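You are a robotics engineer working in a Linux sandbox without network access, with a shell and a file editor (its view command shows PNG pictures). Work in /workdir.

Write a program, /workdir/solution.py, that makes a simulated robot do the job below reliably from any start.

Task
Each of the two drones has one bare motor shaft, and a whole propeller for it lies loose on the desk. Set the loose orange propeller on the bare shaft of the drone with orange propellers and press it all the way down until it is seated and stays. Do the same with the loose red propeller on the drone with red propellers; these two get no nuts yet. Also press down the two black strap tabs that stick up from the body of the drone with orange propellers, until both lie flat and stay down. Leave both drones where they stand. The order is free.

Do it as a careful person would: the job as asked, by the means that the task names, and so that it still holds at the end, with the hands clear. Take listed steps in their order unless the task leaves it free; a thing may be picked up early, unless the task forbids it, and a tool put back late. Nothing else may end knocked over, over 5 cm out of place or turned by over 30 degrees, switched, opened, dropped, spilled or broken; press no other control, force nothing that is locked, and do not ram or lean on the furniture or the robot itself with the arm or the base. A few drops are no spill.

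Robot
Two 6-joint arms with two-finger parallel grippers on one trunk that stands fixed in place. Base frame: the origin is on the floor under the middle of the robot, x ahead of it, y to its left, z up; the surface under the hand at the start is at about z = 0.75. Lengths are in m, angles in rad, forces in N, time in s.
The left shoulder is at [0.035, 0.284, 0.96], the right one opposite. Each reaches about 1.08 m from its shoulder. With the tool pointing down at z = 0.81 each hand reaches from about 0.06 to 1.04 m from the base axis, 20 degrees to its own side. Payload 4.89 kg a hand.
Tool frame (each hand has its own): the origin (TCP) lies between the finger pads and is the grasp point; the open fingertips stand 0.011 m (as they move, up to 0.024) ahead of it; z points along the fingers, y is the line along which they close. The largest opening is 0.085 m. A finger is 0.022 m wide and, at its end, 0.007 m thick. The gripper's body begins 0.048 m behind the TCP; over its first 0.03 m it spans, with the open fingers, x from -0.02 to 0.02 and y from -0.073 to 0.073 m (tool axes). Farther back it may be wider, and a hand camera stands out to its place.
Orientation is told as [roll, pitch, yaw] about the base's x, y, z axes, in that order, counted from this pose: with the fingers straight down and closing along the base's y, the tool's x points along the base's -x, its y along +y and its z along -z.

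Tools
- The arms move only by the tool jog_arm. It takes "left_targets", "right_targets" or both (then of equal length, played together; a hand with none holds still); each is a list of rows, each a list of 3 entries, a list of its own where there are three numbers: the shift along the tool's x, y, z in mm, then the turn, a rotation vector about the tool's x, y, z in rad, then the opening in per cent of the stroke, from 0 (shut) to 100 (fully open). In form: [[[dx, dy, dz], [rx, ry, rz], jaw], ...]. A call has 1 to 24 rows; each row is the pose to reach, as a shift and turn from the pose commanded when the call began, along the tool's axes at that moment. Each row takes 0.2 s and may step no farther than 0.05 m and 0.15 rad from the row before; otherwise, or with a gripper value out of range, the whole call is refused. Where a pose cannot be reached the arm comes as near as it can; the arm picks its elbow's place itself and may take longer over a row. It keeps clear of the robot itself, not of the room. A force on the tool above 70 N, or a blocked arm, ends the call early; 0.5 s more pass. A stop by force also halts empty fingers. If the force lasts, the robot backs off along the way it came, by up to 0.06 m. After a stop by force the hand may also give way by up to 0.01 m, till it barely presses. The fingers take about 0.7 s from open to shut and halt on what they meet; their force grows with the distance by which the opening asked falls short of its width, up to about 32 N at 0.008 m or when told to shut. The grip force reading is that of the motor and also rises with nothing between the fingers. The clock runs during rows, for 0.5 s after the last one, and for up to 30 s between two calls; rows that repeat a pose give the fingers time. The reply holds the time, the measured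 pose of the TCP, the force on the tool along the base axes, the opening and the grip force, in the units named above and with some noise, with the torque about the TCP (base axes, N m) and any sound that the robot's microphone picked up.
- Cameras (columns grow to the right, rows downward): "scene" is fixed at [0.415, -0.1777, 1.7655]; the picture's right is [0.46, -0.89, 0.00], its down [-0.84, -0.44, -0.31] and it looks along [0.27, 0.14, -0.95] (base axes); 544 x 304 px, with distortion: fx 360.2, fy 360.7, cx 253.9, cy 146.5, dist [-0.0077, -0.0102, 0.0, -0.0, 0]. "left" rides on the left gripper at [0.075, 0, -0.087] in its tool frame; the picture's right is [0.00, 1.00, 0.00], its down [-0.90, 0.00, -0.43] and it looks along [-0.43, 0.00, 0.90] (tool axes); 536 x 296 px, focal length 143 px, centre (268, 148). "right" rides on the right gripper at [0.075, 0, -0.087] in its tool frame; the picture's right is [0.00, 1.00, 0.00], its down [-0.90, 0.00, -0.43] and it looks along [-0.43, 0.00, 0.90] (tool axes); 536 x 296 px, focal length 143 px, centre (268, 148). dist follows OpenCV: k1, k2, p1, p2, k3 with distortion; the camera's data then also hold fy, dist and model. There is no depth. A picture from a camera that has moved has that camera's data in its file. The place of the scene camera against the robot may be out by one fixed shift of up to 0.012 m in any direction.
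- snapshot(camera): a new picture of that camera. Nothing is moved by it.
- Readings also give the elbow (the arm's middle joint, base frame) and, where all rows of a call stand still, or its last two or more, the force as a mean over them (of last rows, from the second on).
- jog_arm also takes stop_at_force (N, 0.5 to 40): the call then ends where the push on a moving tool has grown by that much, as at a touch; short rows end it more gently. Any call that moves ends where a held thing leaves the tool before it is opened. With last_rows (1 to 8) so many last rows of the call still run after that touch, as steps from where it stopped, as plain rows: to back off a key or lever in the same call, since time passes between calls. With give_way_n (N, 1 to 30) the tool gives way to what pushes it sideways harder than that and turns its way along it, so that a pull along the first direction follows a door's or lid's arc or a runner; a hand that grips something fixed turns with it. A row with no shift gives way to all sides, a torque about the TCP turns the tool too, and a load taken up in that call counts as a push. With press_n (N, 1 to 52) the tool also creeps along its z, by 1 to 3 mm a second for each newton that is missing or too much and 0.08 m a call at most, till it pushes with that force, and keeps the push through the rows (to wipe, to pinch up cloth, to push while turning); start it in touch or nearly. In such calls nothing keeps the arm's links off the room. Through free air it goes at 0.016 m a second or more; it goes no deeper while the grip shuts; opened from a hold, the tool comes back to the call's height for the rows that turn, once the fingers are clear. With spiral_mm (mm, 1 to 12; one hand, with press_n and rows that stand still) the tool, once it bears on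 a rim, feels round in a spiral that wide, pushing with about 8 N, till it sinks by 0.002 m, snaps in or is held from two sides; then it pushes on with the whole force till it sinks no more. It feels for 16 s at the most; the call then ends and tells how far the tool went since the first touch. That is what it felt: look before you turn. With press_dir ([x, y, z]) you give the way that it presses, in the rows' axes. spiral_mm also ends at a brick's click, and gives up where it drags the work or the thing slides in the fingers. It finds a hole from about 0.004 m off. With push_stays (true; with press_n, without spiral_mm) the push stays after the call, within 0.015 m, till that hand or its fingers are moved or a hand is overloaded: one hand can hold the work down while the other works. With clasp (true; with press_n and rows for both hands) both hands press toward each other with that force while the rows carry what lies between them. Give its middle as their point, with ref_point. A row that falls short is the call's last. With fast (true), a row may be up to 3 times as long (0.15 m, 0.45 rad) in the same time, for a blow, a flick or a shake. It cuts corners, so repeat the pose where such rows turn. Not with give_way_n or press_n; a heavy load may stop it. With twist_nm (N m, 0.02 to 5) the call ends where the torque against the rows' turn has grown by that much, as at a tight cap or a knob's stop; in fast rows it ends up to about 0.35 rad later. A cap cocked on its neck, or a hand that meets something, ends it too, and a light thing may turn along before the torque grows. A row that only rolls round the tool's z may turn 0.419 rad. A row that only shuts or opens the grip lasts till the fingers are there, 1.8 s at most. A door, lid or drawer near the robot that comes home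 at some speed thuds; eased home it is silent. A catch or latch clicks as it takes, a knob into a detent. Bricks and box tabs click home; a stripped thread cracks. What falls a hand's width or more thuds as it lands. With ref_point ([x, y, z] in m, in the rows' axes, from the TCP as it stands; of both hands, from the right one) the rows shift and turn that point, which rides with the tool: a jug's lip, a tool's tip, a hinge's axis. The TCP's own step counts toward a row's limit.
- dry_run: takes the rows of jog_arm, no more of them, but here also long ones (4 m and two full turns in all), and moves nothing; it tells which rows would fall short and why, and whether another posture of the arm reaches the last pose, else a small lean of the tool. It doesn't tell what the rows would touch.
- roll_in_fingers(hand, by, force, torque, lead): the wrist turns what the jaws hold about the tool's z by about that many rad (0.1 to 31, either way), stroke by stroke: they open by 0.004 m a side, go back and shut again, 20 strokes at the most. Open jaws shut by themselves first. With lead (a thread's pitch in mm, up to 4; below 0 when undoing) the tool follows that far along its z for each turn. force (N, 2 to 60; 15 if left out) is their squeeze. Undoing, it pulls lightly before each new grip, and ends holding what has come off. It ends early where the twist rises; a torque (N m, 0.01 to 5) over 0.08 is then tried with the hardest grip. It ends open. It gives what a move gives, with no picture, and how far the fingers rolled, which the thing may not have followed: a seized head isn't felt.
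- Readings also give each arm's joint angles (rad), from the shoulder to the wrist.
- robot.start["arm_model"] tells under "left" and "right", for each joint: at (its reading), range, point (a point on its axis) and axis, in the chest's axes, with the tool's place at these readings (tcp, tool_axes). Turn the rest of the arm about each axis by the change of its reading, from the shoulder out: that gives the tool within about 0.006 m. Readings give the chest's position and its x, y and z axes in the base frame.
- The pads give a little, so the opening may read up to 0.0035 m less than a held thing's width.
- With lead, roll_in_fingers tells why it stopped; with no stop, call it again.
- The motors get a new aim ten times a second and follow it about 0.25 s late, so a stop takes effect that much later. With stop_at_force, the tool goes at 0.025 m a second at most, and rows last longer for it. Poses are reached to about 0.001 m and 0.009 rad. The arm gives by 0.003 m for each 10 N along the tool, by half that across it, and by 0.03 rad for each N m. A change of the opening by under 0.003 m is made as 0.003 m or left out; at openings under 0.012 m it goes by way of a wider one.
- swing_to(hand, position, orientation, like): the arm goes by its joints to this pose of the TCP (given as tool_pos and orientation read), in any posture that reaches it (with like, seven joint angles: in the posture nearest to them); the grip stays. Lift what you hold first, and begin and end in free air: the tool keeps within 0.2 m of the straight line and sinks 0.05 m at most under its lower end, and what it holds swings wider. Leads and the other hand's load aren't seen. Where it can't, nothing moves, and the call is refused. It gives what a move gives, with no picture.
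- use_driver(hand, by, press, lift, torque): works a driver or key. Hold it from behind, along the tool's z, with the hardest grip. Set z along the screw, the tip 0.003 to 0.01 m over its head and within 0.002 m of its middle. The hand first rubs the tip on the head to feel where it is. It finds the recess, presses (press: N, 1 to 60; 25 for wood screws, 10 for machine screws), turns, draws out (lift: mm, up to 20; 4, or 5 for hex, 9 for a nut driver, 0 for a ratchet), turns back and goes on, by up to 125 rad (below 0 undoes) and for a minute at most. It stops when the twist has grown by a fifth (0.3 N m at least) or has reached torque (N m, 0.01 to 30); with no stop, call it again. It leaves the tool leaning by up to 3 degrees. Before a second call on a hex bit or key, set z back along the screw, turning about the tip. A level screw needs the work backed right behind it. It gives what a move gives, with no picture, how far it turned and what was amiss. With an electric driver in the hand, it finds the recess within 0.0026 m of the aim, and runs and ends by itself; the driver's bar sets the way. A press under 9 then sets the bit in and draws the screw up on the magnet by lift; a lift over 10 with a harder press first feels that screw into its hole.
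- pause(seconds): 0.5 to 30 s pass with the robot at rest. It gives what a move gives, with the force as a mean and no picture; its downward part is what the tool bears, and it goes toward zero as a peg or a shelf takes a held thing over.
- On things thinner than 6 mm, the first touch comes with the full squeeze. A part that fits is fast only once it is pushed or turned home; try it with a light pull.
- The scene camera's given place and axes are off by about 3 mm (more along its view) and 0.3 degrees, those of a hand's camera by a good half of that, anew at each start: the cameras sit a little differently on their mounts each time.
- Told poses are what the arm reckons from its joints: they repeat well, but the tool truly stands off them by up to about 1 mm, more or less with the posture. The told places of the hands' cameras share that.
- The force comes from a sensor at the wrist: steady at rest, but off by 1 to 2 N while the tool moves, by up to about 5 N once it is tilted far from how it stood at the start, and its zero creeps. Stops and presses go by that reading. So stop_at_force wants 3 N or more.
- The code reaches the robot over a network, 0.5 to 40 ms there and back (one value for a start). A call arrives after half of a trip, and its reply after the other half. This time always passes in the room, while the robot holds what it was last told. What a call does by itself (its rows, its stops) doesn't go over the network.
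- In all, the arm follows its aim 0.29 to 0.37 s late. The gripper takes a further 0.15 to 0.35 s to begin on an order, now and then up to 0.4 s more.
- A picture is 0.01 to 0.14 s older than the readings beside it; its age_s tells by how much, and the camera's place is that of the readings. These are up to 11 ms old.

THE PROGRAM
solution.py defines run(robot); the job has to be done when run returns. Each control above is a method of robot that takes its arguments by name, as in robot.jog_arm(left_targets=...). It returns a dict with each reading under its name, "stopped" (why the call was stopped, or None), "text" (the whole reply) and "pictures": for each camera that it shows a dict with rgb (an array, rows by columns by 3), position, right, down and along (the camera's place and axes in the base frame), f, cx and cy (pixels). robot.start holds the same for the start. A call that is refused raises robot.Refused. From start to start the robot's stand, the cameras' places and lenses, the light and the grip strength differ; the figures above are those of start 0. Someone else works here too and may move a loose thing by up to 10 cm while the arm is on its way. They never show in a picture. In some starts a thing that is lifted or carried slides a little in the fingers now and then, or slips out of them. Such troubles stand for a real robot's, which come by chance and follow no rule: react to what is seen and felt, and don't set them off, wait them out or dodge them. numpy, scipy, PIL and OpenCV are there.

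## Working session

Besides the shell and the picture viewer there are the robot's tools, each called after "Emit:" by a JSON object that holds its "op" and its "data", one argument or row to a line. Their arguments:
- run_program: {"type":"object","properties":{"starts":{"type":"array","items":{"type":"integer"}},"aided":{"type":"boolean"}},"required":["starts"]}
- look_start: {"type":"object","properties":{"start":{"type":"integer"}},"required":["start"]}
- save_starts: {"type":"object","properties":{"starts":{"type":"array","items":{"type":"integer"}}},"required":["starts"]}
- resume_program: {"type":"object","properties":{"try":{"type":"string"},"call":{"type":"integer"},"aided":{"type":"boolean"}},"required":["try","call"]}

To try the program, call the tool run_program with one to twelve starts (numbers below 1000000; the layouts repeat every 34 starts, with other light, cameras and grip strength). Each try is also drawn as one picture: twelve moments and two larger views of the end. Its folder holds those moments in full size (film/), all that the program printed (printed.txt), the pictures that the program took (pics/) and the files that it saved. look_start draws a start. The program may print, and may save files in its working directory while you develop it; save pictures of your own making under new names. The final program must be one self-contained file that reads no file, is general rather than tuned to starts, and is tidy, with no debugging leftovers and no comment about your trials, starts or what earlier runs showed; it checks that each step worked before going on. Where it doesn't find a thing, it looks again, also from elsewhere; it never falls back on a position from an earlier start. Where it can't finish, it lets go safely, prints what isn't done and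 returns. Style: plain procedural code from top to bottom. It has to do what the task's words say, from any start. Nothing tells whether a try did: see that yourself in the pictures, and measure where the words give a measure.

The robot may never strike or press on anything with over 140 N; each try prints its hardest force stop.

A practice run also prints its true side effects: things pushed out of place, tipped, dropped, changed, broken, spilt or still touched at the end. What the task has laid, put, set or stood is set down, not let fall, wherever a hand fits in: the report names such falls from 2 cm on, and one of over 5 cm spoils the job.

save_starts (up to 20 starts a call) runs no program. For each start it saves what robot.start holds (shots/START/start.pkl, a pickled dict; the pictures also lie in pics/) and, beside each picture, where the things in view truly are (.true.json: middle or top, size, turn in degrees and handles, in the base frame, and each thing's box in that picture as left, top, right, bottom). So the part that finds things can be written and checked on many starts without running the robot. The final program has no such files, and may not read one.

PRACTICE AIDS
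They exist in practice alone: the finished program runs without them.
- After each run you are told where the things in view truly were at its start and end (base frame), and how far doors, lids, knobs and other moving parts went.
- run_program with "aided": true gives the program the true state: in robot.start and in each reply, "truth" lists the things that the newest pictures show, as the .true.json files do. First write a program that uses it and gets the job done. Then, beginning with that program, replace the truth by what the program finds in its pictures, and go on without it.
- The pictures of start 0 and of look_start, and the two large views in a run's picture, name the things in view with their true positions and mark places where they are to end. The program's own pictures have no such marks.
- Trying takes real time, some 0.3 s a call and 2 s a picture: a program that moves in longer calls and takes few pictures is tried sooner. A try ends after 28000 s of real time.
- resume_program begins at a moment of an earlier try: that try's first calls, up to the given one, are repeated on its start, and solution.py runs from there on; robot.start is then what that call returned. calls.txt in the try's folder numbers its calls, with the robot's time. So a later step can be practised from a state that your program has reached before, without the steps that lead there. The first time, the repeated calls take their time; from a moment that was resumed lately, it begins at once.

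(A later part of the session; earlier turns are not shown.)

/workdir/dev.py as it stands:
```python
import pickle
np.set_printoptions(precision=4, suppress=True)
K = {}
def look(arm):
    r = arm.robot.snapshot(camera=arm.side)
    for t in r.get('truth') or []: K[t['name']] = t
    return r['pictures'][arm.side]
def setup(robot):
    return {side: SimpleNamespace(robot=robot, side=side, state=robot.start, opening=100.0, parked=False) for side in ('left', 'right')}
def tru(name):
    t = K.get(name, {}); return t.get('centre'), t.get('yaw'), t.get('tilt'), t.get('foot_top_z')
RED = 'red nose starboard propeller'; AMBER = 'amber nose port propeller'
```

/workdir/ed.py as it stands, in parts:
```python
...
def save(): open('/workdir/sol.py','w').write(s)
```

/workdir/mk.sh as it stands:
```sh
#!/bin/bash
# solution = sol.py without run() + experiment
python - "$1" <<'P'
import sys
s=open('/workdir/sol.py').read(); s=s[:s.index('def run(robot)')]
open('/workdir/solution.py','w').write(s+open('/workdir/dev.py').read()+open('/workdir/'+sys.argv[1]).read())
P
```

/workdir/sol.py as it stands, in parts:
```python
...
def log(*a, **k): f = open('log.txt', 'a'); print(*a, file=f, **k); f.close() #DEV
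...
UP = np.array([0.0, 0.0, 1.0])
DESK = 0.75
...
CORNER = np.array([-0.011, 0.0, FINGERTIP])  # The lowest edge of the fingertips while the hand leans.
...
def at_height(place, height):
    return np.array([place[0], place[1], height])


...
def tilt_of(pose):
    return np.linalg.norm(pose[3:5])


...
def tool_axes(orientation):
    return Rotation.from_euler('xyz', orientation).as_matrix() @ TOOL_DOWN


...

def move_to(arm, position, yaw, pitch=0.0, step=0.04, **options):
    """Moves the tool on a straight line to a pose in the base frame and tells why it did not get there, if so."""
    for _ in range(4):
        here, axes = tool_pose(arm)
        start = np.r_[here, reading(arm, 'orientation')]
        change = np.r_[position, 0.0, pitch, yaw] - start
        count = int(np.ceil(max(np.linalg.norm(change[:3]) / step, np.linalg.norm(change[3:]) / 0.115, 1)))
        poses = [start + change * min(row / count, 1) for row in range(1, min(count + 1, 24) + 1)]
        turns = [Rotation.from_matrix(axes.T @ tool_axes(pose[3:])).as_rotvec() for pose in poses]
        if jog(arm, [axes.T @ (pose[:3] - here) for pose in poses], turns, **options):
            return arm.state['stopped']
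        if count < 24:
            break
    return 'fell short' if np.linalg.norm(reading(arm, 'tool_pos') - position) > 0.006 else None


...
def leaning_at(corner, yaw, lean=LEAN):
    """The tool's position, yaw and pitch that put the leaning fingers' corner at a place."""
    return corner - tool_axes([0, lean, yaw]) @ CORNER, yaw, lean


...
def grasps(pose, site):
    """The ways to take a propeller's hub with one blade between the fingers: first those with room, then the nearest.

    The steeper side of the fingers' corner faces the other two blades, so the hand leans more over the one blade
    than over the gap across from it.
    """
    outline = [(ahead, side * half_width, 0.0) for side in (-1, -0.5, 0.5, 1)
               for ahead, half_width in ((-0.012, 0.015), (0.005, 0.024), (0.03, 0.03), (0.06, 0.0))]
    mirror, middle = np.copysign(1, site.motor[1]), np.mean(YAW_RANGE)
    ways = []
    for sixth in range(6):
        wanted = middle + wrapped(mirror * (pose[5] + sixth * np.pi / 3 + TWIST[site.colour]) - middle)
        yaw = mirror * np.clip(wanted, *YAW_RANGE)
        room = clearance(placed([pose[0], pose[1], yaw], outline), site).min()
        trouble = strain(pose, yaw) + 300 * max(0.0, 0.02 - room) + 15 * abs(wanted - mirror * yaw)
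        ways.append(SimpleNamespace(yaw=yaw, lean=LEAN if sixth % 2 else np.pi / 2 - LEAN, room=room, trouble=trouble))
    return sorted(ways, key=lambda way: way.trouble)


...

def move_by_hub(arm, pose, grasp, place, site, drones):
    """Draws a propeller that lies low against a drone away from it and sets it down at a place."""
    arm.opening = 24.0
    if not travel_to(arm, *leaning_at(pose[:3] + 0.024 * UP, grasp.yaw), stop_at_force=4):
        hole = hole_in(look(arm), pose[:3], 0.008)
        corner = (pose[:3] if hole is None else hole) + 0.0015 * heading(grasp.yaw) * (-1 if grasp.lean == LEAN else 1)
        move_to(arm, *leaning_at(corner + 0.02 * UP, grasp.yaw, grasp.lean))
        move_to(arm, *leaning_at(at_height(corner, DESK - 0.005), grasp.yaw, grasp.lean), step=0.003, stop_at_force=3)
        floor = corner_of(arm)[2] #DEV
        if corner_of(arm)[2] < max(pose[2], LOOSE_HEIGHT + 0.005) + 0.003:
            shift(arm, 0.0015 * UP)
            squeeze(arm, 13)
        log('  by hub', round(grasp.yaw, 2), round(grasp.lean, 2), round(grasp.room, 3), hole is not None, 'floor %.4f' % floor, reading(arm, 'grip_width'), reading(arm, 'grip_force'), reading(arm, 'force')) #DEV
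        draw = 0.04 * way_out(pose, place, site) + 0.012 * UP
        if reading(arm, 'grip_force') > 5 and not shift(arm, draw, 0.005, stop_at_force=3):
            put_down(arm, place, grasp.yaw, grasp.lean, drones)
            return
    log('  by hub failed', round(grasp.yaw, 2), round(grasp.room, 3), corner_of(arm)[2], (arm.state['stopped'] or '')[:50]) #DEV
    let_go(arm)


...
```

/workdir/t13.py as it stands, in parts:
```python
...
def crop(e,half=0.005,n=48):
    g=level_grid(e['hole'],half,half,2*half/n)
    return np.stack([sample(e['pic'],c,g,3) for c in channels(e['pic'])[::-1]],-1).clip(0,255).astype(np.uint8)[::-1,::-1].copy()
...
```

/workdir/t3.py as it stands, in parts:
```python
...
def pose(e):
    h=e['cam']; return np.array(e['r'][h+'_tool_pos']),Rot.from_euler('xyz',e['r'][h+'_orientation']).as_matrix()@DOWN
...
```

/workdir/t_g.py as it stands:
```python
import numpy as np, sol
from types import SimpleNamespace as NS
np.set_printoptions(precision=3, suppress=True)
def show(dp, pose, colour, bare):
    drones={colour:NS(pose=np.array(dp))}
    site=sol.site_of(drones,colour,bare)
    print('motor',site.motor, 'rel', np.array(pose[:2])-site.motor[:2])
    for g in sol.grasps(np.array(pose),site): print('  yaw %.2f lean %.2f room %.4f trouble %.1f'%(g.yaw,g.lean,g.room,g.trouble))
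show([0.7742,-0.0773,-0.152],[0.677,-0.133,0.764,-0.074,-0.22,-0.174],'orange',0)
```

Emit:
{"op": "resume_program", "data": {
  "try": "069_start2",
  "call": 693,
  "aided": true
}}

```text
start 2: the program ran to its end; ended at 1071 s after 48 calls; force stops 1, the hardest at 70 N; side effects: wound strap tipped; wound strap was pushed out of place; picture: runs/080_start2/film.png
truly, at the start (base frame, m): amber drone nose port motor middle [0.745, -0.205, 0.776], turned to -0.0 degrees (shut 0.0, open 360.0); red drone nose starboard motor middle [0.765, 0.209, 0.776], turned to 0.0 degrees (shut 0.0, open 360.0); amber drone nose strap tab middle [0.839, -0.075, 0.808], turned to 70.0 degrees (shut 0.0, open 70.0); amber drone tail strap tab middle [0.864, -0.201, 0.817], turned to 70.0 degrees (shut 0.0, open 70.0); amber nose port propeller middle [0.75, -0.396, 0.757], turned -90.0 degrees; red drone nose strap tab middle [0.827, 0.147, 0.796], turned to -0.0 degrees (shut 0.0, open 70.0); red drone nose battery strap middle [0.822, 0.122, 0.79], slid to -0.0 (shut -0.003, open 0.003); red nose port propeller middle [0.74, 0.019, 0.786], turned -89.0 degrees; amber drone nose battery strap middle [0.831, -0.13, 0.797], slid to -0.0 (shut -0.003, open 0.003); red drone nose port motor middle [0.736, 0.031, 0.775], turned to 0.3 degrees (shut 0.0, open 360.0); red-propeller drone middle [0.817, 0.109, 0.777], turned -99.0 degrees; amber-propeller drone middle [0.825, -0.126, 0.777], turned -99.0 degrees; red drone tail battery strap middle [0.861, 0.09, 0.792], slid to -0.0 (shut -0.003, open 0.003); amber tail port propeller middle [0.868, -0.221, 0.788], turned -90.0 degrees; red drone tail strap tab middle [0.857, 0.065, 0.797], turned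 to -0.0 degrees (shut 0.0, open 70.0); red nose starboard propeller middle [0.763, 0.371, 0.754], turned -90.0 degrees
truly, at the end (base frame, m): amber drone nose port motor middle [0.745, -0.203, 0.776], turned to -11.6 degrees (shut 0.0, open 360.0); red drone nose starboard motor middle [0.748, 0.21, 0.776], turned to -0.1 degrees (shut 0.0, open 360.0); amber drone nose strap tab middle [0.836, -0.069, 0.808], turned to 70.0 degrees (shut 0.0, open 70.0); amber drone tail strap tab middle [0.866, -0.194, 0.817], turned to 70.0 degrees (shut 0.0, open 70.0); tied strap bundle middle [0.875, 0.309, 0.767], turned 101.0 degrees; red nose starboard propeller middle [0.784, 0.357, 0.754], turned -41.0 degrees; yellow battery plug middle [0.949, 0.424, 0.754], turned -180.0 degrees; red tail starboard propeller middle [0.879, 0.196, 0.786], turned -102.0 degrees; neck strap middle [0.974, 0.265, 0.763], its own corners [[1.008, 0.391, 0.751], [0.915, 0.312, 0.753], [0.915, 0.313, 0.774], [1.01, 0.391, 0.772]], 37% lying open; yellow battery black lead middle [0.943, 0.498, 0.758]; yellow battery red lead middle [0.951, 0.499, 0.762]; second speaker middle [1.078, 0.3, 0.837], turned -86.0 degrees; red drone tail starboard motor middle [0.879, 0.183, 0.776], turned to -9.5 degrees (shut 0.0, open 360.0); red drone nose strap tab middle [0.804, 0.147, 0.796], turned to -0.0 degrees (shut 0.0, open 70.0); blue battery plug middle [1.039, 0.424, 0.754], turned -180.0 degrees; red drone nose battery strap middle [0.799, 0.122, 0.79], slid to -0.0029 (shut -0.003, open 0.003)
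truly, parts that move: amber drone nose port motor turns from 0 (shut) to 360 (open) degrees: -0 at the start, -19.4 to 2.3 on the way, -11.6 at the end; red drone nose starboard motor turns from 0 (shut) to 360 (open) degrees: 0 at the start, -0.1 to 0 on the way, -0.1 at the end; amber drone nose strap tab turns from 0 (shut) to 70 (open) degrees: 70 at the start, 69.9 to 70 on the way, 70 at the end; amber drone tail strap tab turns from 0 (shut) to 70 (open) degrees: 70 at the start, 70 to 70 on the way, 70 at the end; red drone nose strap tab turns from 0 (shut) to 70 (open) degrees: -0 at the start, -0 to -0 on the way, -0 at the end; red drone nose battery strap slides from -3 (shut) to 3 (open) mm: -0 at the start, -2.9 to -0 on the way, -2.9 at the end; amber drone nose battery strap slides from -3 (shut) to 3 (open) mm: -0 at the start, -0 to 1.1 on the way, 1.1 at the end; red drone nose port motor turns from 0 (shut) to 360 (open) degrees: 0.3 at the start, 0.3 to 5.7 on the way, 5.7 at the end
  propeller red [ 0.719  0.17   0.757  0.    -0.148 -0.373]
     move_by_hub:754 z 0.780 w 0.0209 STOP ([0.722, 0.159, 0.76], -40.0, 6, [0.751, 0.77])
  by hub 1.98 0.89 0.0 True floor 0.7562 0.0133 15.5 [1.  1.  1.4]
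     move_by_hub:762 z 0.776 w 0.0133 STOP ([0.784, 0.357, 0.754], -41.0, 1, [0.749, 0.759])
  propeller red [0.78  0.368 0.756 0.    0.    1.676]
```

```bash
cd /workdir && cp sol.py sol_v8b.py && python - <<'P'
s=open('sol.py').read()
s=s.replace("def move_to(arm, position, yaw, pitch=0.0, step=0.04, **options):","def move_to(arm, position, yaw, pitch=0.0, roll=0.0, step=0.04, **options):")
s=s.replace("change = np.r_[position, 0.0, pitch, yaw] - start","change = np.r_[position, roll, pitch, yaw] - start")
s=s.replace('''def move_by_hub(arm''','''def leaning_with(pose, grasp, corner):
    """Like leaning_at, and with a roll, for a hand that is tilted as the propeller is."""
    tilt = Rotation.from_rotvec([*pose[3:5] * min(1.0, 0.3 / (tilt_of(pose) + 1e-9)), 0.0])
    roll, pitch, turn = (Rotation.from_euler('z', -grasp.yaw) * tilt
                         * Rotation.from_euler('xyz', [0.0, grasp.lean, grasp.yaw])).as_euler('xyz')
    yaw = np.clip(grasp.yaw + turn, -3.08, 3.08)
    return corner - tool_axes([roll, pitch, yaw]) @ CORNER, yaw, pitch, roll


def move_by_hub(arm''')
s=s.replace("""        move_to(arm, *leaning_at(corner + 0.02 * UP, grasp.yaw, grasp.lean))
        move_to(arm, *leaning_at(at_height(corner, DESK - 0.005), grasp.yaw, grasp.lean), step=0.003, stop_at_force=3)
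""","""        move_to(arm, *leaning_with(pose, grasp, corner + 0.02 * UP))
        move_to(arm, *leaning_with(pose, grasp, at_height(corner, DESK - 0.005)), step=0.003, stop_at_force=3)
""")
open('sol.py','w').write(s)
P
grep -n "move_to(" sol.py | grep -v "step=\|def move_to" | cut -c1-150; ./mk.sh e207.py
```

```text
382:    stopped = move_to(arm, position, yaw, pitch)
386:        stopped = move_to(arm, nearer, yaw, pitch) or move_to(arm, position, yaw, pitch)
394:    return move_to(arm, position, yaw, pitch, **options) if position[2] < TRAVEL_HEIGHT else stopped
423:        move_to(arm, [0.58, 0.45 if arm.side == 'left' else -0.45, DESK + 0.28], 0.0)
656:            or move_to(arm, position, yaw, pitch))
681:    stopped = move_to(arm, aim + 0.001 * UP - tool_axes([0, LEAN, yaw]) @ grip, yaw, LEAN)
710:        if shift(arm, (hub_depth(arm, grip) + 0.007) * UP, 0.004) or move_to(arm, *peering_at(shaft, yaw)):
762:        move_to(arm, *leaning_with(pose, grasp, corner + 0.02 * UP))
```

Emit:
{"op": "resume_program", "data": {
  "try": "069_start1",
  "call": 34,
  "aided": true
}}

```text
start 1: the program ran to its end; ended at 123 s after 48 calls; force stops 0; side effects: none; picture: runs/081_start1/film.png
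truly, at the start (base frame, m): amber drone nose port motor middle [0.695, -0.155, 0.776], turned to -0.0 degrees (shut 0.0, open 360.0); red drone nose starboard motor middle [0.715, 0.259, 0.776], turned to 0.0 degrees (shut 0.0, open 360.0); amber drone nose strap tab middle [0.789, -0.025, 0.808], turned to 70.0 degrees (shut 0.0, open 70.0); amber drone tail strap tab middle [0.814, -0.151, 0.817], turned to 70.0 degrees (shut 0.0, open 70.0); amber nose port propeller middle [0.7, -0.346, 0.757], turned -90.0 degrees; red nose port propeller middle [0.69, 0.069, 0.786], turned -89.0 degrees; red drone nose port motor middle [0.686, 0.081, 0.775], turned to 0.3 degrees (shut 0.0, open 360.0); red drone nose strap tab middle [0.777, 0.197, 0.796], turned to -0.0 degrees (shut 0.0, open 70.0); red drone nose battery strap middle [0.772, 0.172, 0.79], slid to -0.0 (shut -0.003, open 0.003); red-propeller drone middle [0.767, 0.159, 0.777], turned -99.0 degrees; amber nose starboard propeller middle [0.727, 0.038, 0.788], turned -90.0 degrees; amber drone nose starboard motor middle [0.723, 0.026, 0.776], turned to -0.1 degrees (shut 0.0, open 360.0); amber tail port propeller middle [0.818, -0.171, 0.788], turned -90.0 degrees; amber drone nose battery strap middle [0.781, -0.08, 0.797], slid to -0.0 (shut -0.003, open 0.003); red drone tail strap tab middle [0.807, 0.115, 0.797], turned to -0.0 degrees (shut 0.0, open 70.0); red drone tail battery strap middle [0.812, 0.14, 0.792], slid to -0.0 (shut -0.003, open 0.003)
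truly, at the end (base frame, m): amber drone nose port motor middle [0.695, -0.155, 0.776], turned to 0.9 degrees (shut 0.0, open 360.0); red drone nose starboard motor middle [0.715, 0.259, 0.776], turned to 0.0 degrees (shut 0.0, open 360.0); amber drone nose strap tab middle [0.79, -0.025, 0.808], turned to 70.0 degrees (shut 0.0, open 70.0); amber drone tail strap tab middle [0.814, -0.151, 0.817], turned to 70.0 degrees (shut 0.0, open 70.0); amber nose port propeller middle [0.658, -0.329, 0.757], turned -128.0 degrees; padded pouch middle [0.87, -0.327, 0.77]; amber tail port propeller middle [0.818, -0.171, 0.788], turned -90.0 degrees; amber drone tail port motor middle [0.827, -0.178, 0.776], turned to 0.0 degrees (shut 0.0, open 360.0); amber drone tail battery strap middle [0.823, -0.096, 0.797], slid to 0.0 (shut -0.003, open 0.003); amber drone nose battery strap middle [0.781, -0.08, 0.797], slid to 0.0 (shut -0.003, open 0.003); speaker volume knob middle [0.95, -0.354, 0.777], turned to 130.0 degrees (shut 0.0, open 270.0); red nose starboard propeller middle [0.713, 0.421, 0.754], turned -90.0 degrees; drone video goggles middle [0.743, -0.542, 0.801], turned -20.0 degrees; amber drone power socket middle [0.871, -0.1, 0.805], turned to 32.0 degrees (shut -15.0, open 45.0); main speaker middle [1.014, -0.308, 0.837], turned -93.0 degrees; amber-propeller drone middle [0.775, -0.076, 0.777], turned -99.0 degrees
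truly, parts that move: amber drone nose port motor turns from 0 (shut) to 360 (open) degrees: -0 at the start, -0 to 0.9 on the way, 0.9 at the end; red drone nose starboard motor turns from 0 (shut) to 360 (open) degrees: 0 at the start, 0 to 0 on the way, 0 at the end; amber drone nose strap tab turns from 0 (shut) to 70 (open) degrees: 70 at the start, 70 to 70 on the way, 70 at the end; amber drone tail strap tab turns from 0 (shut) to 70 (open) degrees: 70 at the start, 70 to 70 on the way, 70 at the end; red drone nose port motor turns from 0 (shut) to 360 (open) degrees: 0.3 at the start, 0.3 to 0.3 on the way, 0.3 at the end; red drone nose strap tab turns from 0 (shut) to 70 (open) degrees: -0 at the start, -0 to -0 on the way, -0 at the end; red drone nose battery strap slides from -3 (shut) to 3 (open) mm: -0 at the start, -0 to -0 on the way, -0 at the end; amber drone nose starboard motor turns from 0 (shut) to 360 (open) degrees: -0.1 at the start, -0.6 to -0.1 on the way, -0.6 at the end
  propeller orange [ 0.677 -0.133  0.763 -0.083 -0.229 -0.168]
     move_by_hub:763 z 0.780 w 0.0201 STOP ([0.67, -0.143, 0.761], -128.0, 10, [0.745, 0.777])
  by hub 1.67 0.89 -0.001 True floor 0.7580 0.0133 17.0 [0.5 0.1 1.2]
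     move_by_hub:771 z 0.778 w 0.0133 STOP ([0.658, -0.329, 0.757], -128.0, 0, [0.753, 0.762])
  propeller orange [ 0.667 -0.318  0.756  0.     0.     1.942]
```

Emit:
{"op": "resume_program", "data": {
  "try": "069_start2",
  "call": 34,
  "aided": true
}}

```text
start 2: the program ran to its end; ended at 118 s after 46 calls; force stops 0; side effects: none; picture: runs/082_start2/film.png
truly, at the start (base frame, m): amber drone nose port motor middle [0.745, -0.205, 0.776], turned to -0.0 degrees (shut 0.0, open 360.0); red drone nose starboard motor middle [0.765, 0.209, 0.776], turned to 0.0 degrees (shut 0.0, open 360.0); amber drone nose strap tab middle [0.839, -0.075, 0.808], turned to 70.0 degrees (shut 0.0, open 70.0); amber drone tail strap tab middle [0.864, -0.201, 0.817], turned to 70.0 degrees (shut 0.0, open 70.0); amber nose port propeller middle [0.75, -0.396, 0.757], turned -90.0 degrees; red drone nose strap tab middle [0.827, 0.147, 0.796], turned to -0.0 degrees (shut 0.0, open 70.0); red drone nose battery strap middle [0.822, 0.122, 0.79], slid to -0.0 (shut -0.003, open 0.003); red nose port propeller middle [0.74, 0.019, 0.786], turned -89.0 degrees; amber drone nose battery strap middle [0.831, -0.13, 0.797], slid to -0.0 (shut -0.003, open 0.003); red drone nose port motor middle [0.736, 0.031, 0.775], turned to 0.3 degrees (shut 0.0, open 360.0); red-propeller drone middle [0.817, 0.109, 0.777], turned -99.0 degrees; amber-propeller drone middle [0.825, -0.126, 0.777], turned -99.0 degrees; red drone tail battery strap middle [0.861, 0.09, 0.792], slid to -0.0 (shut -0.003, open 0.003); amber tail port propeller middle [0.868, -0.221, 0.788], turned -90.0 degrees; red drone tail strap tab middle [0.857, 0.065, 0.797], turned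 to -0.0 degrees (shut 0.0, open 70.0); red nose starboard propeller middle [0.763, 0.371, 0.754], turned -90.0 degrees
truly, at the end (base frame, m): amber drone nose port motor middle [0.745, -0.206, 0.776], turned to 0.1 degrees (shut 0.0, open 360.0); red drone nose starboard motor middle [0.765, 0.209, 0.776], turned to 0.0 degrees (shut 0.0, open 360.0); amber drone nose strap tab middle [0.839, -0.074, 0.808], turned to 70.0 degrees (shut 0.0, open 70.0); amber drone tail strap tab middle [0.865, -0.201, 0.817], turned to 70.0 degrees (shut 0.0, open 70.0); amber nose port propeller middle [0.712, -0.38, 0.757], turned -97.0 degrees; padded pouch middle [0.92, -0.377, 0.77]; amber tail port propeller middle [0.869, -0.221, 0.788], turned -89.0 degrees; amber drone tail port motor middle [0.878, -0.227, 0.776], turned to -0.0 degrees (shut 0.0, open 360.0); amber drone tail battery strap middle [0.873, -0.146, 0.797], slid to 0.0 (shut -0.003, open 0.003); speaker volume knob middle [1.0, -0.404, 0.777], turned to 130.0 degrees (shut 0.0, open 270.0); amber drone nose battery strap middle [0.831, -0.13, 0.797], slid to 0.0 (shut -0.003, open 0.003); drone video goggles middle [0.793, -0.592, 0.801], turned -20.0 degrees; amber drone power socket middle [0.921, -0.148, 0.805], turned to 32.0 degrees (shut -15.0, open 45.0); main speaker middle [1.064, -0.358, 0.837], turned -93.0 degrees; amber drone power wires middle [0.91, -0.14, 0.787], turned to -0.0 degrees (shut -10.0, open 10.0); amber-propeller drone middle [0.825, -0.126, 0.777], turned -98.0 degrees
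truly, parts that move: amber drone nose port motor turns from 0 (shut) to 360 (open) degrees: -0 at the start, -0 to 0.1 on the way, 0.1 at the end; red drone nose starboard motor turns from 0 (shut) to 360 (open) degrees: 0 at the start, 0 to 0 on the way, 0 at the end; amber drone nose strap tab turns from 0 (shut) to 70 (open) degrees: 70 at the start, 70 to 70 on the way, 70 at the end; amber drone tail strap tab turns from 0 (shut) to 70 (open) degrees: 70 at the start, 70 to 70 on the way, 70 at the end; red drone nose strap tab turns from 0 (shut) to 70 (open) degrees: -0 at the start, -0 to -0 on the way, -0 at the end; red drone nose battery strap slides from -3 (shut) to 3 (open) mm: -0 at the start, -0 to -0 on the way, -0 at the end; amber drone nose battery strap slides from -3 (shut) to 3 (open) mm: -0 at the start, -0 to -0 on the way, 0 at the end; red drone nose port motor turns from 0 (shut) to 360 (open) degrees: 0.3 at the start, 0.3 to 0.3 on the way, 0.3 at the end
  propeller orange [ 0.724 -0.171  0.763 -0.398 -0.049  0.341]
     move_by_hub:763 z 0.779 w 0.0205 STOP ([0.723, -0.188, 0.766], -99.0, 12, [0.751, 0.782])
  by hub 2.18 0.89 0.007 True floor 0.7593 0.013 17.9 [ 3.2 -3.3  4.1]
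     move_by_hub:771 z 0.780 w 0.0130 STOP ([0.712, -0.38, 0.757], -97.0, 0, [0.753, 0.762])
  propeller orange [ 0.712 -0.365  0.756  0.     0.     0.388]
```

Emit:
{"op": "resume_program", "data": {
  "try": "064_start1",
  "call": 319,
  "aided": true
}}

```text
start 1: the program ran to its end; ended at 577 s after 48 calls; force stops 0; side effects: none; picture: runs/083_start1/film.png
truly, at the start (base frame, m): amber drone nose port motor middle [0.695, -0.155, 0.776], turned to -0.0 degrees (shut 0.0, open 360.0); red drone nose starboard motor middle [0.715, 0.259, 0.776], turned to 0.0 degrees (shut 0.0, open 360.0); amber drone nose strap tab middle [0.789, -0.025, 0.808], turned to 70.0 degrees (shut 0.0, open 70.0); amber drone tail strap tab middle [0.814, -0.151, 0.817], turned to 70.0 degrees (shut 0.0, open 70.0); amber nose port propeller middle [0.7, -0.346, 0.757], turned -90.0 degrees; red nose port propeller middle [0.69, 0.069, 0.786], turned -89.0 degrees; red drone nose port motor middle [0.686, 0.081, 0.775], turned to 0.3 degrees (shut 0.0, open 360.0); red drone nose strap tab middle [0.777, 0.197, 0.796], turned to -0.0 degrees (shut 0.0, open 70.0); red drone nose battery strap middle [0.772, 0.172, 0.79], slid to -0.0 (shut -0.003, open 0.003); red-propeller drone middle [0.767, 0.159, 0.777], turned -99.0 degrees; amber nose starboard propeller middle [0.727, 0.038, 0.788], turned -90.0 degrees; amber drone nose starboard motor middle [0.723, 0.026, 0.776], turned to -0.1 degrees (shut 0.0, open 360.0); amber tail port propeller middle [0.818, -0.171, 0.788], turned -90.0 degrees; amber drone nose battery strap middle [0.781, -0.08, 0.797], slid to -0.0 (shut -0.003, open 0.003); red drone tail strap tab middle [0.807,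 0.115, 0.797], turned to -0.0 degrees (shut 0.0, open 70.0); red drone tail battery strap middle [0.812, 0.14, 0.792], slid to -0.0 (shut -0.003, open 0.003)
truly, at the end (base frame, m): amber drone nose port motor middle [0.708, -0.167, 0.776], turned to 12.2 degrees (shut 0.0, open 360.0); red drone nose starboard motor middle [0.716, 0.259, 0.775], turned to -0.4 degrees (shut 0.0, open 360.0); amber drone nose strap tab middle [0.786, -0.026, 0.808], turned to 70.0 degrees (shut 0.0, open 70.0); amber drone tail strap tab middle [0.826, -0.148, 0.817], turned to 70.0 degrees (shut 0.0, open 70.0); red nose starboard propeller middle [0.749, 0.408, 0.754], turned -56.0 degrees; tied strap bundle middle [0.831, 0.297, 0.77], turned -88.0 degrees; yellow battery plug middle [0.899, 0.474, 0.754], turned -180.0 degrees; second speaker middle [1.028, 0.35, 0.837], turned -86.0 degrees; red tail starboard propeller middle [0.845, 0.249, 0.786], turned -90.0 degrees; yellow battery red lead middle [0.901, 0.549, 0.762]; neck strap middle [0.93, 0.31, 0.763], its own corners [[0.939, 0.438, 0.751], [0.87, 0.351, 0.753], [0.87, 0.351, 0.774], [0.942, 0.439, 0.772]], 36% lying open; yellow battery black lead middle [0.893, 0.548, 0.758]; red drone tail starboard motor middle [0.848, 0.236, 0.776], turned to -0.3 degrees (shut 0.0, open 360.0); red drone nose strap tab middle [0.777, 0.197, 0.796], turned to -0.0 degrees (shut 0.0, open 70.0); blue battery plug middle [0.989, 0.474, 0.754], turned -180.0 degrees; drone video goggles middle [0.743, -0.542, 0.801], turned -20.0 degrees
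truly, parts that move: amber drone nose port motor turns from 0 (shut) to 360 (open) degrees: -0 at the start, -0 to 12.2 on the way, 12.2 at the end; red drone nose starboard motor turns from 0 (shut) to 360 (open) degrees: 0 at the start, -0.4 to 0 on the way, -0.4 at the end; amber drone nose strap tab turns from 0 (shut) to 70 (open) degrees: 70 at the start, 70 to 70 on the way, 70 at the end; amber drone tail strap tab turns from 0 (shut) to 70 (open) degrees: 70 at the start, 70 to 70 on the way, 70 at the end; red drone nose port motor turns from 0 (shut) to 360 (open) degrees: 0.3 at the start, 0.3 to 0.3 on the way, 0.3 at the end; red drone nose strap tab turns from 0 (shut) to 70 (open) degrees: -0 at the start, -0 to -0 on the way, -0 at the end; red drone nose battery strap slides from -3 (shut) to 3 (open) mm: -0 at the start, -0 to -0 on the way, -0 at the end; amber drone nose starboard motor turns from 0 (shut) to 360 (open) degrees: -0.1 at the start, -0.1 to -0.1 on the way, -0.1 at the end
  propeller red [ 0.692  0.244  0.763  0.018 -0.396 -0.665]
     move_by_hub:763 z 0.777 w 0.0208 STOP ([0.692, 0.233, 0.763], -54.0, 11, [0.748, 0.778])
  by hub -2.5 0.89 0.004 True floor 0.7570 0.0133 17.5 [ 3.5 -1.4  1.5]
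     move_by_hub:771 z 0.773 w 0.0133 STOP ([0.749, 0.408, 0.755], -56.0, 5, [0.744, 0.765])
  propeller red [0.749 0.419 0.756 0.    0.    1.415]
```

Emit:
{"op": "resume_program", "data": {
  "try": "068_start2",
  "call": 659,
  "aided": true
}}

```text
start 2: the program ran to its end; ended at 1055 s after 78 calls; force stops 0; side effects: none; picture: runs/084_start2/film.png
truly, at the start (base frame, m): amber drone nose port motor middle [0.745, -0.205, 0.776], turned to -0.0 degrees (shut 0.0, open 360.0); red drone nose starboard motor middle [0.765, 0.209, 0.776], turned to 0.0 degrees (shut 0.0, open 360.0); amber drone nose strap tab middle [0.839, -0.075, 0.808], turned to 70.0 degrees (shut 0.0, open 70.0); amber drone tail strap tab middle [0.864, -0.201, 0.817], turned to 70.0 degrees (shut 0.0, open 70.0); amber nose port propeller middle [0.75, -0.396, 0.757], turned -90.0 degrees; red drone nose strap tab middle [0.827, 0.147, 0.796], turned to -0.0 degrees (shut 0.0, open 70.0); red drone nose battery strap middle [0.822, 0.122, 0.79], slid to -0.0 (shut -0.003, open 0.003); red nose port propeller middle [0.74, 0.019, 0.786], turned -89.0 degrees; amber drone nose battery strap middle [0.831, -0.13, 0.797], slid to -0.0 (shut -0.003, open 0.003); red drone nose port motor middle [0.736, 0.031, 0.775], turned to 0.3 degrees (shut 0.0, open 360.0); red-propeller drone middle [0.817, 0.109, 0.777], turned -99.0 degrees; amber-propeller drone middle [0.825, -0.126, 0.777], turned -99.0 degrees; red drone tail battery strap middle [0.861, 0.09, 0.792], slid to -0.0 (shut -0.003, open 0.003); amber tail port propeller middle [0.868, -0.221, 0.788], turned -90.0 degrees; red drone tail strap tab middle [0.857, 0.065, 0.797], turned to -0.0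 degrees (shut 0.0, open 70.0); red nose starboard propeller middle [0.763, 0.371, 0.754], turned -90.0 degrees
truly, at the end (base frame, m): amber drone nose port motor middle [0.751, -0.214, 0.774], turned to 17.5 degrees (shut 0.0, open 360.0); red drone nose starboard motor middle [0.766, 0.207, 0.776], turned to 6.6 degrees (shut 0.0, open 360.0); amber drone nose strap tab middle [0.835, -0.077, 0.809], turned to 70.0 degrees (shut 0.0, open 70.0); amber drone tail strap tab middle [0.869, -0.201, 0.819], turned to 70.0 degrees (shut 0.0, open 70.0); red drone power socket middle [0.911, 0.091, 0.807], turned to 8.0 degrees (shut -15.0, open 45.0); red drone tail strap tab middle [0.851, 0.06, 0.797], turned to -0.0 degrees (shut 0.0, open 70.0); red drone tail battery strap middle [0.857, 0.085, 0.792], slid to -0.0 (shut -0.003, open 0.003); red drone nose strap tab middle [0.825, 0.143, 0.796], turned to -0.0 degrees (shut 0.0, open 70.0); red drone nose battery strap middle [0.819, 0.118, 0.79], slid to -0.0001 (shut -0.003, open 0.003); red drone power wires middle [0.9, 0.086, 0.788], turned to -0.2 degrees (shut -10.0, open 10.0); red tail starboard propeller middle [0.895, 0.192, 0.786], turned -92.0 degrees; red tail port propeller middle [0.856, 0.015, 0.786], turned -92.0 degrees; red-propeller drone middle [0.813, 0.105, 0.777], turned -102.0 degrees; red drone tail starboard motor middle [0.897, 0.179, 0.776], turned to 0.3 degrees (shut 0.0, open 360.0); red drone tail port motor middle [0.86, 0.003, 0.776], turned to 0.7 degrees (shut 0.0, open 360.0); propeller nut middle [0.728, 0.031, 0.793], turned -80.0 degrees
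truly, parts that move: amber drone nose port motor turns from 0 (shut) to 360 (open) degrees: -0 at the start, -0 to 18.6 on the way, 17.5 at the end; red drone nose starboard motor turns from 0 (shut) to 360 (open) degrees: 0 at the start, -0.3 to 6.6 on the way, 6.6 at the end; amber drone nose strap tab turns from 0 (shut) to 70 (open) degrees: 70 at the start, 70 to 70 on the way, 70 at the end; amber drone tail strap tab turns from 0 (shut) to 70 (open) degrees: 70 at the start, 70 to 70 on the way, 70 at the end; red drone nose strap tab turns from 0 (shut) to 70 (open) degrees: -0 at the start, -0 to -0 on the way, -0 at the end; red drone nose battery strap slides from -3 (shut) to 3 (open) mm: -0 at the start, -0.1 to -0 on the way, -0.1 at the end; amber drone nose battery strap slides from -3 (shut) to 3 (open) mm: -0 at the start, -0 to -0 on the way, -0 at the end; red drone nose port motor turns from 0 (shut) to 360 (open) degrees: 0.3 at the start, 0.3 to 12.1 on the way, 12.1 at the end
  propeller red [ 0.741  0.199  0.768  0.024 -0.34  -0.703]
     move_by_hub:763 z 0.798 w 0.0209 STOP ([0.741, 0.187, 0.763], -60.0, 12, [0.745, 0.781]) MOVED 4
  by hub -0.44 0.89 -0.004 True floor 0.7721 0.0209 0.0 [-0.7  0.3 -0.1]
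  by hub failed -0.44 -0.004 0.7720816302201007 stopped in row 8 (left hand): the force on the too
  propeller red [ 0.742  0.199  0.773  0.15  -0.256 -0.752]
  blade [ [0.698 0.186 0.759] 0.042
     move_by_blade:794 z 0.779 w 0.0277 STOP ([0.741, 0.187, 0.763], -60.0, 12, [0.745, 0.781])
  blade [ taken 0.7787 0.7813 0.0086 [-0.5 -0.1  6.1] 6.5
  propeller red [ 0.741  0.198  0.763  0.127 -0.294 -0.859]
  blade [ [0.696 0.19  0.748] 0.047
     move_by_blade:794 z 0.779 w 0.0266 STOP ([0.74, 0.187, 0.76], -64.0, 18, [0.732, 0.788])
  blade [ taken 0.7786 0.7794 0.013 [-0.2  0.1  3. ] 19.3
     move_by_blade:805 z 0.782 w 0.0079 STOP ([0.738, 0.189, 0.764], -69.0, 11, [0.749, 0.78])
```

```bash
cd /workdir && grep "  drone" runs/084_start2/log.txt | head -3; cat >> t_g.py <<'P'
import re
l=[x for x in open('runs/084_start2/log.txt') if x.startswith('  drone')][0]
dp=[float(v) for v in re.findall(r'-?\d+\.\d*',l)[:3]]
show(dp,[0.741,0.199,0.768,0.024,-0.34,-0.703],'red',1)
P
python t_g.py; ls runs/084_start2/pics | grep png | head -30 | tr '\n' ' '
```

```text
  drone [ 0.8239 -0.1309 -0.091 ] [0.98 0.83 0.96 0.65]
  drone [ 0.8145  0.1063 -0.1858] [0.97 0.04 0.87 0.97]
  drone [ 0.8241 -0.1305 -0.091 ] [0.98 0.81 0.96 0.54]
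motor [ 0.694 -0.157  0.797] rel [-0.017  0.024]
  yaw 1.66 lean 0.89 room -0.0015 trouble 8.1
  yaw 2.71 lean 0.68 room -0.0013 trouble 9.1
  yaw -0.43 lean 0.89 room -0.0107 trouble 9.7
  yaw 0.61 lean 0.68 room -0.0114 trouble 10.0
  yaw -1.48 lean 0.68 room -0.0105 trouble 10.6
  yaw -2.53 lean 0.89 room -0.0074 trouble 10.7
motor [ 0.765 -0.034  0.797] rel [-0.024  0.233]
  yaw -0.44 lean 0.89 room 0.1779 trouble 0.4
  yaw 0.60 lean 0.68 room 0.1996 trouble 0.6
  yaw -1.49 lean 0.68 room 0.1595 trouble 1.5
  yaw 1.65 lean 0.89 room 0.2074 trouble 1.7
  yaw -2.54 lean 0.89 room 0.1791 trouble 2.5
  yaw 2.70 lean 0.68 room 0.2004 trouble 2.7
715_left.png 718_right.png 720_right.png 723_left.png 726_right.png 730_left.png 732_left.png 734_left.png 736_left.png 738_left.png 739_left.png 741_left.png 743_left.png 745_left.png 748_left.png 750_left.png 752_left.png 754_left.png 756_left.png 758_left.png 760_left.png 762_left.png 764_left.png 766_left.png 771_left.png 773_left.png 775_left.png 777_left.png 779_left.png 781_left.png 
```

```bash
cd /workdir && cat >> t_g.py <<'P'
print()
show([0.8145,0.1063,-0.1858],[0.741,0.199,0.768,0.024,-0.34,-0.703],'red',1)
P
python t_g.py | tail -7; python - <<'P'
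from PIL import Image
ims=[Image.open(f'/workdir/runs/084_start2/pics/{n}_left.png').convert('RGB') for n in ('730','732','738','743','745','764')]
out=Image.new('RGB',(1500,1000))
for i,im in enumerate(ims):
    c=im.crop((178,20,358,200)).resize((500,500),Image.LANCZOS)
    out.paste(c,((i%3)*500,(i//3)*500))
out.save('/workdir/v.png')
P
```

```text
motor [0.765 0.208 0.797] rel [-0.024 -0.009]
  yaw -0.44 lean 0.89 room -0.0033 trouble 7.4
  yaw 0.60 lean 0.68 room -0.0067 trouble 8.6
  yaw -1.49 lean 0.68 room -0.0038 trouble 8.6
  yaw -2.54 lean 0.89 room -0.0016 trouble 9.0
  yaw 2.70 lean 0.68 room -0.0078 trouble 11.0
  yaw 1.65 lean 0.89 room -0.0126 trouble 11.4
```

View /workdir/v.png

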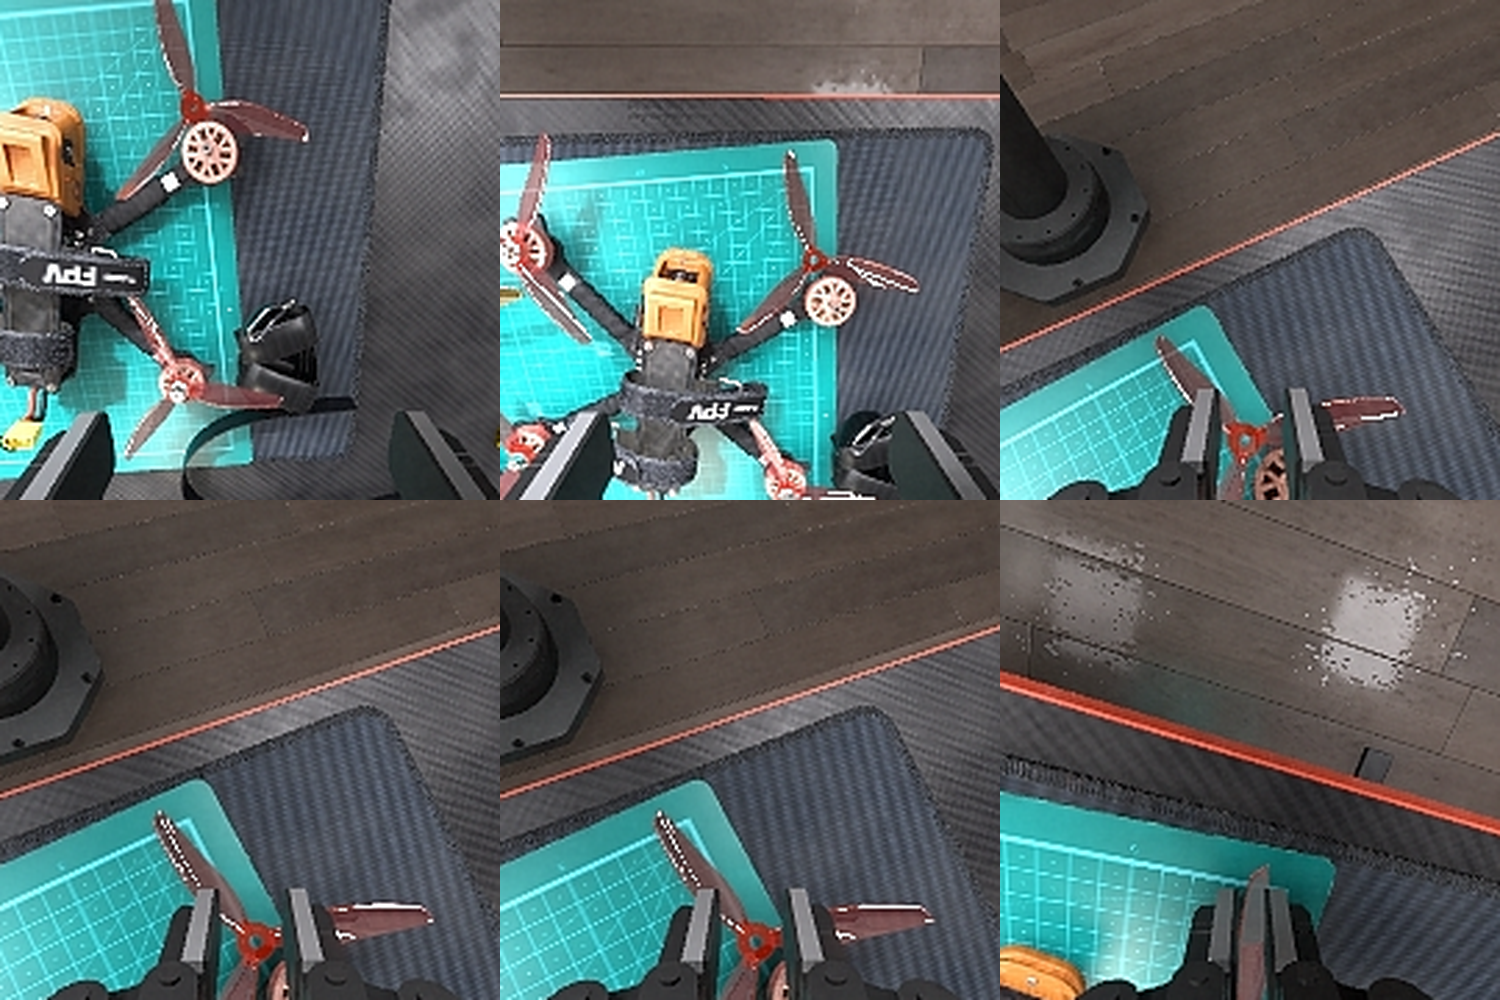

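```bash
cd /workdir && python - <<'P'
s=open('sol.py').read()
s=s.replace("((-0.012, 0.015), (0.005, 0.024), (0.03, 0.03), (0.06, 0.0))]","((-0.012, 0.015), (0.005, 0.024), (0.018, 0.027), (0.03, 0.03), (0.06, 0))]")
open('sol.py','w').write(s)
P
python t_g.py | sed -n '1,7p;16,22p'; grep -v '#DEV' sol.py | awk 'length>120'; ./mk.sh e207.py
```

```text
motor [ 0.694 -0.157  0.797] rel [-0.017  0.024]
  yaw 1.66 lean 0.89 room -0.0015 trouble 8.1
  yaw 2.71 lean 0.68 room -0.0013 trouble 9.1
  yaw -0.43 lean 0.89 room -0.0107 trouble 9.7
  yaw 0.61 lean 0.68 room -0.0114 trouble 10.0
  yaw -1.48 lean 0.68 room -0.0105 trouble 10.6
  yaw -2.53 lean 0.89 room -0.0074 trouble 10.7
motor [0.765 0.208 0.797] rel [-0.024 -0.009]
  yaw -2.54 lean 0.89 room -0.0016 trouble 9.0
  yaw -0.44 lean 0.89 room -0.0098 trouble 9.4
  yaw -1.49 lean 0.68 room -0.0076 trouble 9.8
  yaw 0.60 lean 0.68 room -0.0108 trouble 9.8
  yaw 2.70 lean 0.68 room -0.0078 trouble 11.0
  yaw 1.65 lean 0.89 room -0.0126 trouble 11.4
```

Emit:
{"op": "resume_program", "data": {
  "try": "068_start2",
  "call": 659,
  "aided": true
}}

```text
start 2: the program ran to its end; ended at 1053 s after 69 calls; force stops 0; side effects: none; picture: runs/085_start2/film.png
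truly, at the start (base frame, m): amber drone nose port motor middle [0.745, -0.205, 0.776], turned to -0.0 degrees (shut 0.0, open 360.0); red drone nose starboard motor middle [0.765, 0.209, 0.776], turned to 0.0 degrees (shut 0.0, open 360.0); amber drone nose strap tab middle [0.839, -0.075, 0.808], turned to 70.0 degrees (shut 0.0, open 70.0); amber drone tail strap tab middle [0.864, -0.201, 0.817], turned to 70.0 degrees (shut 0.0, open 70.0); amber nose port propeller middle [0.75, -0.396, 0.757], turned -90.0 degrees; red drone nose strap tab middle [0.827, 0.147, 0.796], turned to -0.0 degrees (shut 0.0, open 70.0); red drone nose battery strap middle [0.822, 0.122, 0.79], slid to -0.0 (shut -0.003, open 0.003); red nose port propeller middle [0.74, 0.019, 0.786], turned -89.0 degrees; amber drone nose battery strap middle [0.831, -0.13, 0.797], slid to -0.0 (shut -0.003, open 0.003); red drone nose port motor middle [0.736, 0.031, 0.775], turned to 0.3 degrees (shut 0.0, open 360.0); red-propeller drone middle [0.817, 0.109, 0.777], turned -99.0 degrees; amber-propeller drone middle [0.825, -0.126, 0.777], turned -99.0 degrees; red drone tail battery strap middle [0.861, 0.09, 0.792], slid to -0.0 (shut -0.003, open 0.003); amber tail port propeller middle [0.868, -0.221, 0.788], turned -90.0 degrees; red drone tail strap tab middle [0.857, 0.065, 0.797], turned to -0.0 degrees (shut 0.0, open 70.0); red nose starboard propeller middle [0.763, 0.371, 0.754], turned -90.0 degrees
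truly, at the end (base frame, m): amber drone nose port motor middle [0.752, -0.215, 0.774], turned to 17.5 degrees (shut 0.0, open 360.0); red drone nose starboard motor middle [0.763, 0.207, 0.776], turned to 0.7 degrees (shut 0.0, open 360.0); amber drone nose strap tab middle [0.836, -0.078, 0.81], turned to 70.0 degrees (shut 0.0, open 70.0); amber drone tail strap tab middle [0.871, -0.202, 0.817], turned to 70.0 degrees (shut 0.0, open 70.0); red nose starboard propeller middle [0.79, 0.355, 0.754], turned -58.0 degrees; tied strap bundle middle [0.88, 0.245, 0.77], turned -88.0 degrees; yellow battery plug middle [0.949, 0.424, 0.754], turned -180.0 degrees; red tail starboard propeller middle [0.892, 0.196, 0.786], turned -89.0 degrees; second speaker middle [1.078, 0.3, 0.837], turned -86.0 degrees; neck strap middle [0.98, 0.259, 0.763], its own corners [[0.99, 0.388, 0.751], [0.916, 0.299, 0.753], [0.916, 0.299, 0.774], [0.992, 0.389, 0.772]], 38% lying open; yellow battery red lead middle [0.951, 0.499, 0.762]; yellow battery black lead middle [0.943, 0.498, 0.758]; red drone tail starboard motor middle [0.895, 0.183, 0.776], turned to 0.9 degrees (shut 0.0, open 360.0); red drone nose strap tab middle [0.824, 0.144, 0.796], turned to -0.0 degrees (shut 0.0, open 70.0); blue battery plug middle [1.039, 0.424, 0.754], turned -180.0 degrees; red drone nose battery strap middle [0.82, 0.119, 0.79], slid to -0.0001 (shut -0.003, open 0.003)
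truly, parts that move: amber drone nose port motor turns from 0 (shut) to 360 (open) degrees: -0 at the start, -0 to 17.5 on the way, 17.5 at the end; red drone nose starboard motor turns from 0 (shut) to 360 (open) degrees: 0 at the start, 0 to 0.7 on the way, 0.7 at the end; amber drone nose strap tab turns from 0 (shut) to 70 (open) degrees: 70 at the start, 70 to 70 on the way, 70 at the end; amber drone tail strap tab turns from 0 (shut) to 70 (open) degrees: 70 at the start, 70 to 70 on the way, 70 at the end; red drone nose strap tab turns from 0 (shut) to 70 (open) degrees: -0 at the start, -0 to -0 on the way, -0 at the end; red drone nose battery strap slides from -3 (shut) to 3 (open) mm: -0 at the start, -0.1 to -0 on the way, -0.1 at the end; amber drone nose battery strap slides from -3 (shut) to 3 (open) mm: -0 at the start, -0 to -0 on the way, -0 at the end; red drone nose port motor turns from 0 (shut) to 360 (open) degrees: 0.3 at the start, 0.3 to 12.1 on the way, 12.1 at the end
  propeller red [ 0.738  0.198  0.773  0.097 -0.314 -0.754]
  blade [ [0.748 0.244 0.781] 0.009
  STOP stopped in row 5 (left hand): the held thing left the tool; the commanded pose is now the measured one [0.7481 0.2438
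     move_by_blade:798 z 0.789 w 0.0122 STOP ([0.738, 0.185, 0.763], -58.0, 12, [0.746, 0.781])
  blade [ taken 0.789 0.7892 0.0122 [0.2 0.1 0.6] 2.7
  propeller red [ 0.739  0.197  0.763  0.068 -0.179 -0.731]
     move_by_hub:763 z 0.777 w 0.0205 STOP ([0.739, 0.187, 0.763], -59.0, 12, [0.745, 0.781]) MOVED 2
  by hub -2.57 0.89 -0.003 True floor 0.7561 0.0133 16.1 [ 0.6 -0.3  0.7]
     move_by_hub:771 z 0.774 w 0.0133 STOP ([0.79, 0.355, 0.756], -58.0, 2, [0.75, 0.762])
  propeller red [0.79  0.367 0.756 0.    0.    1.39 ]
```

```bash
cd /workdir && cp sol.py sol_v8c.py && ./mk.sh e206.py
```

```text
(no output)
```

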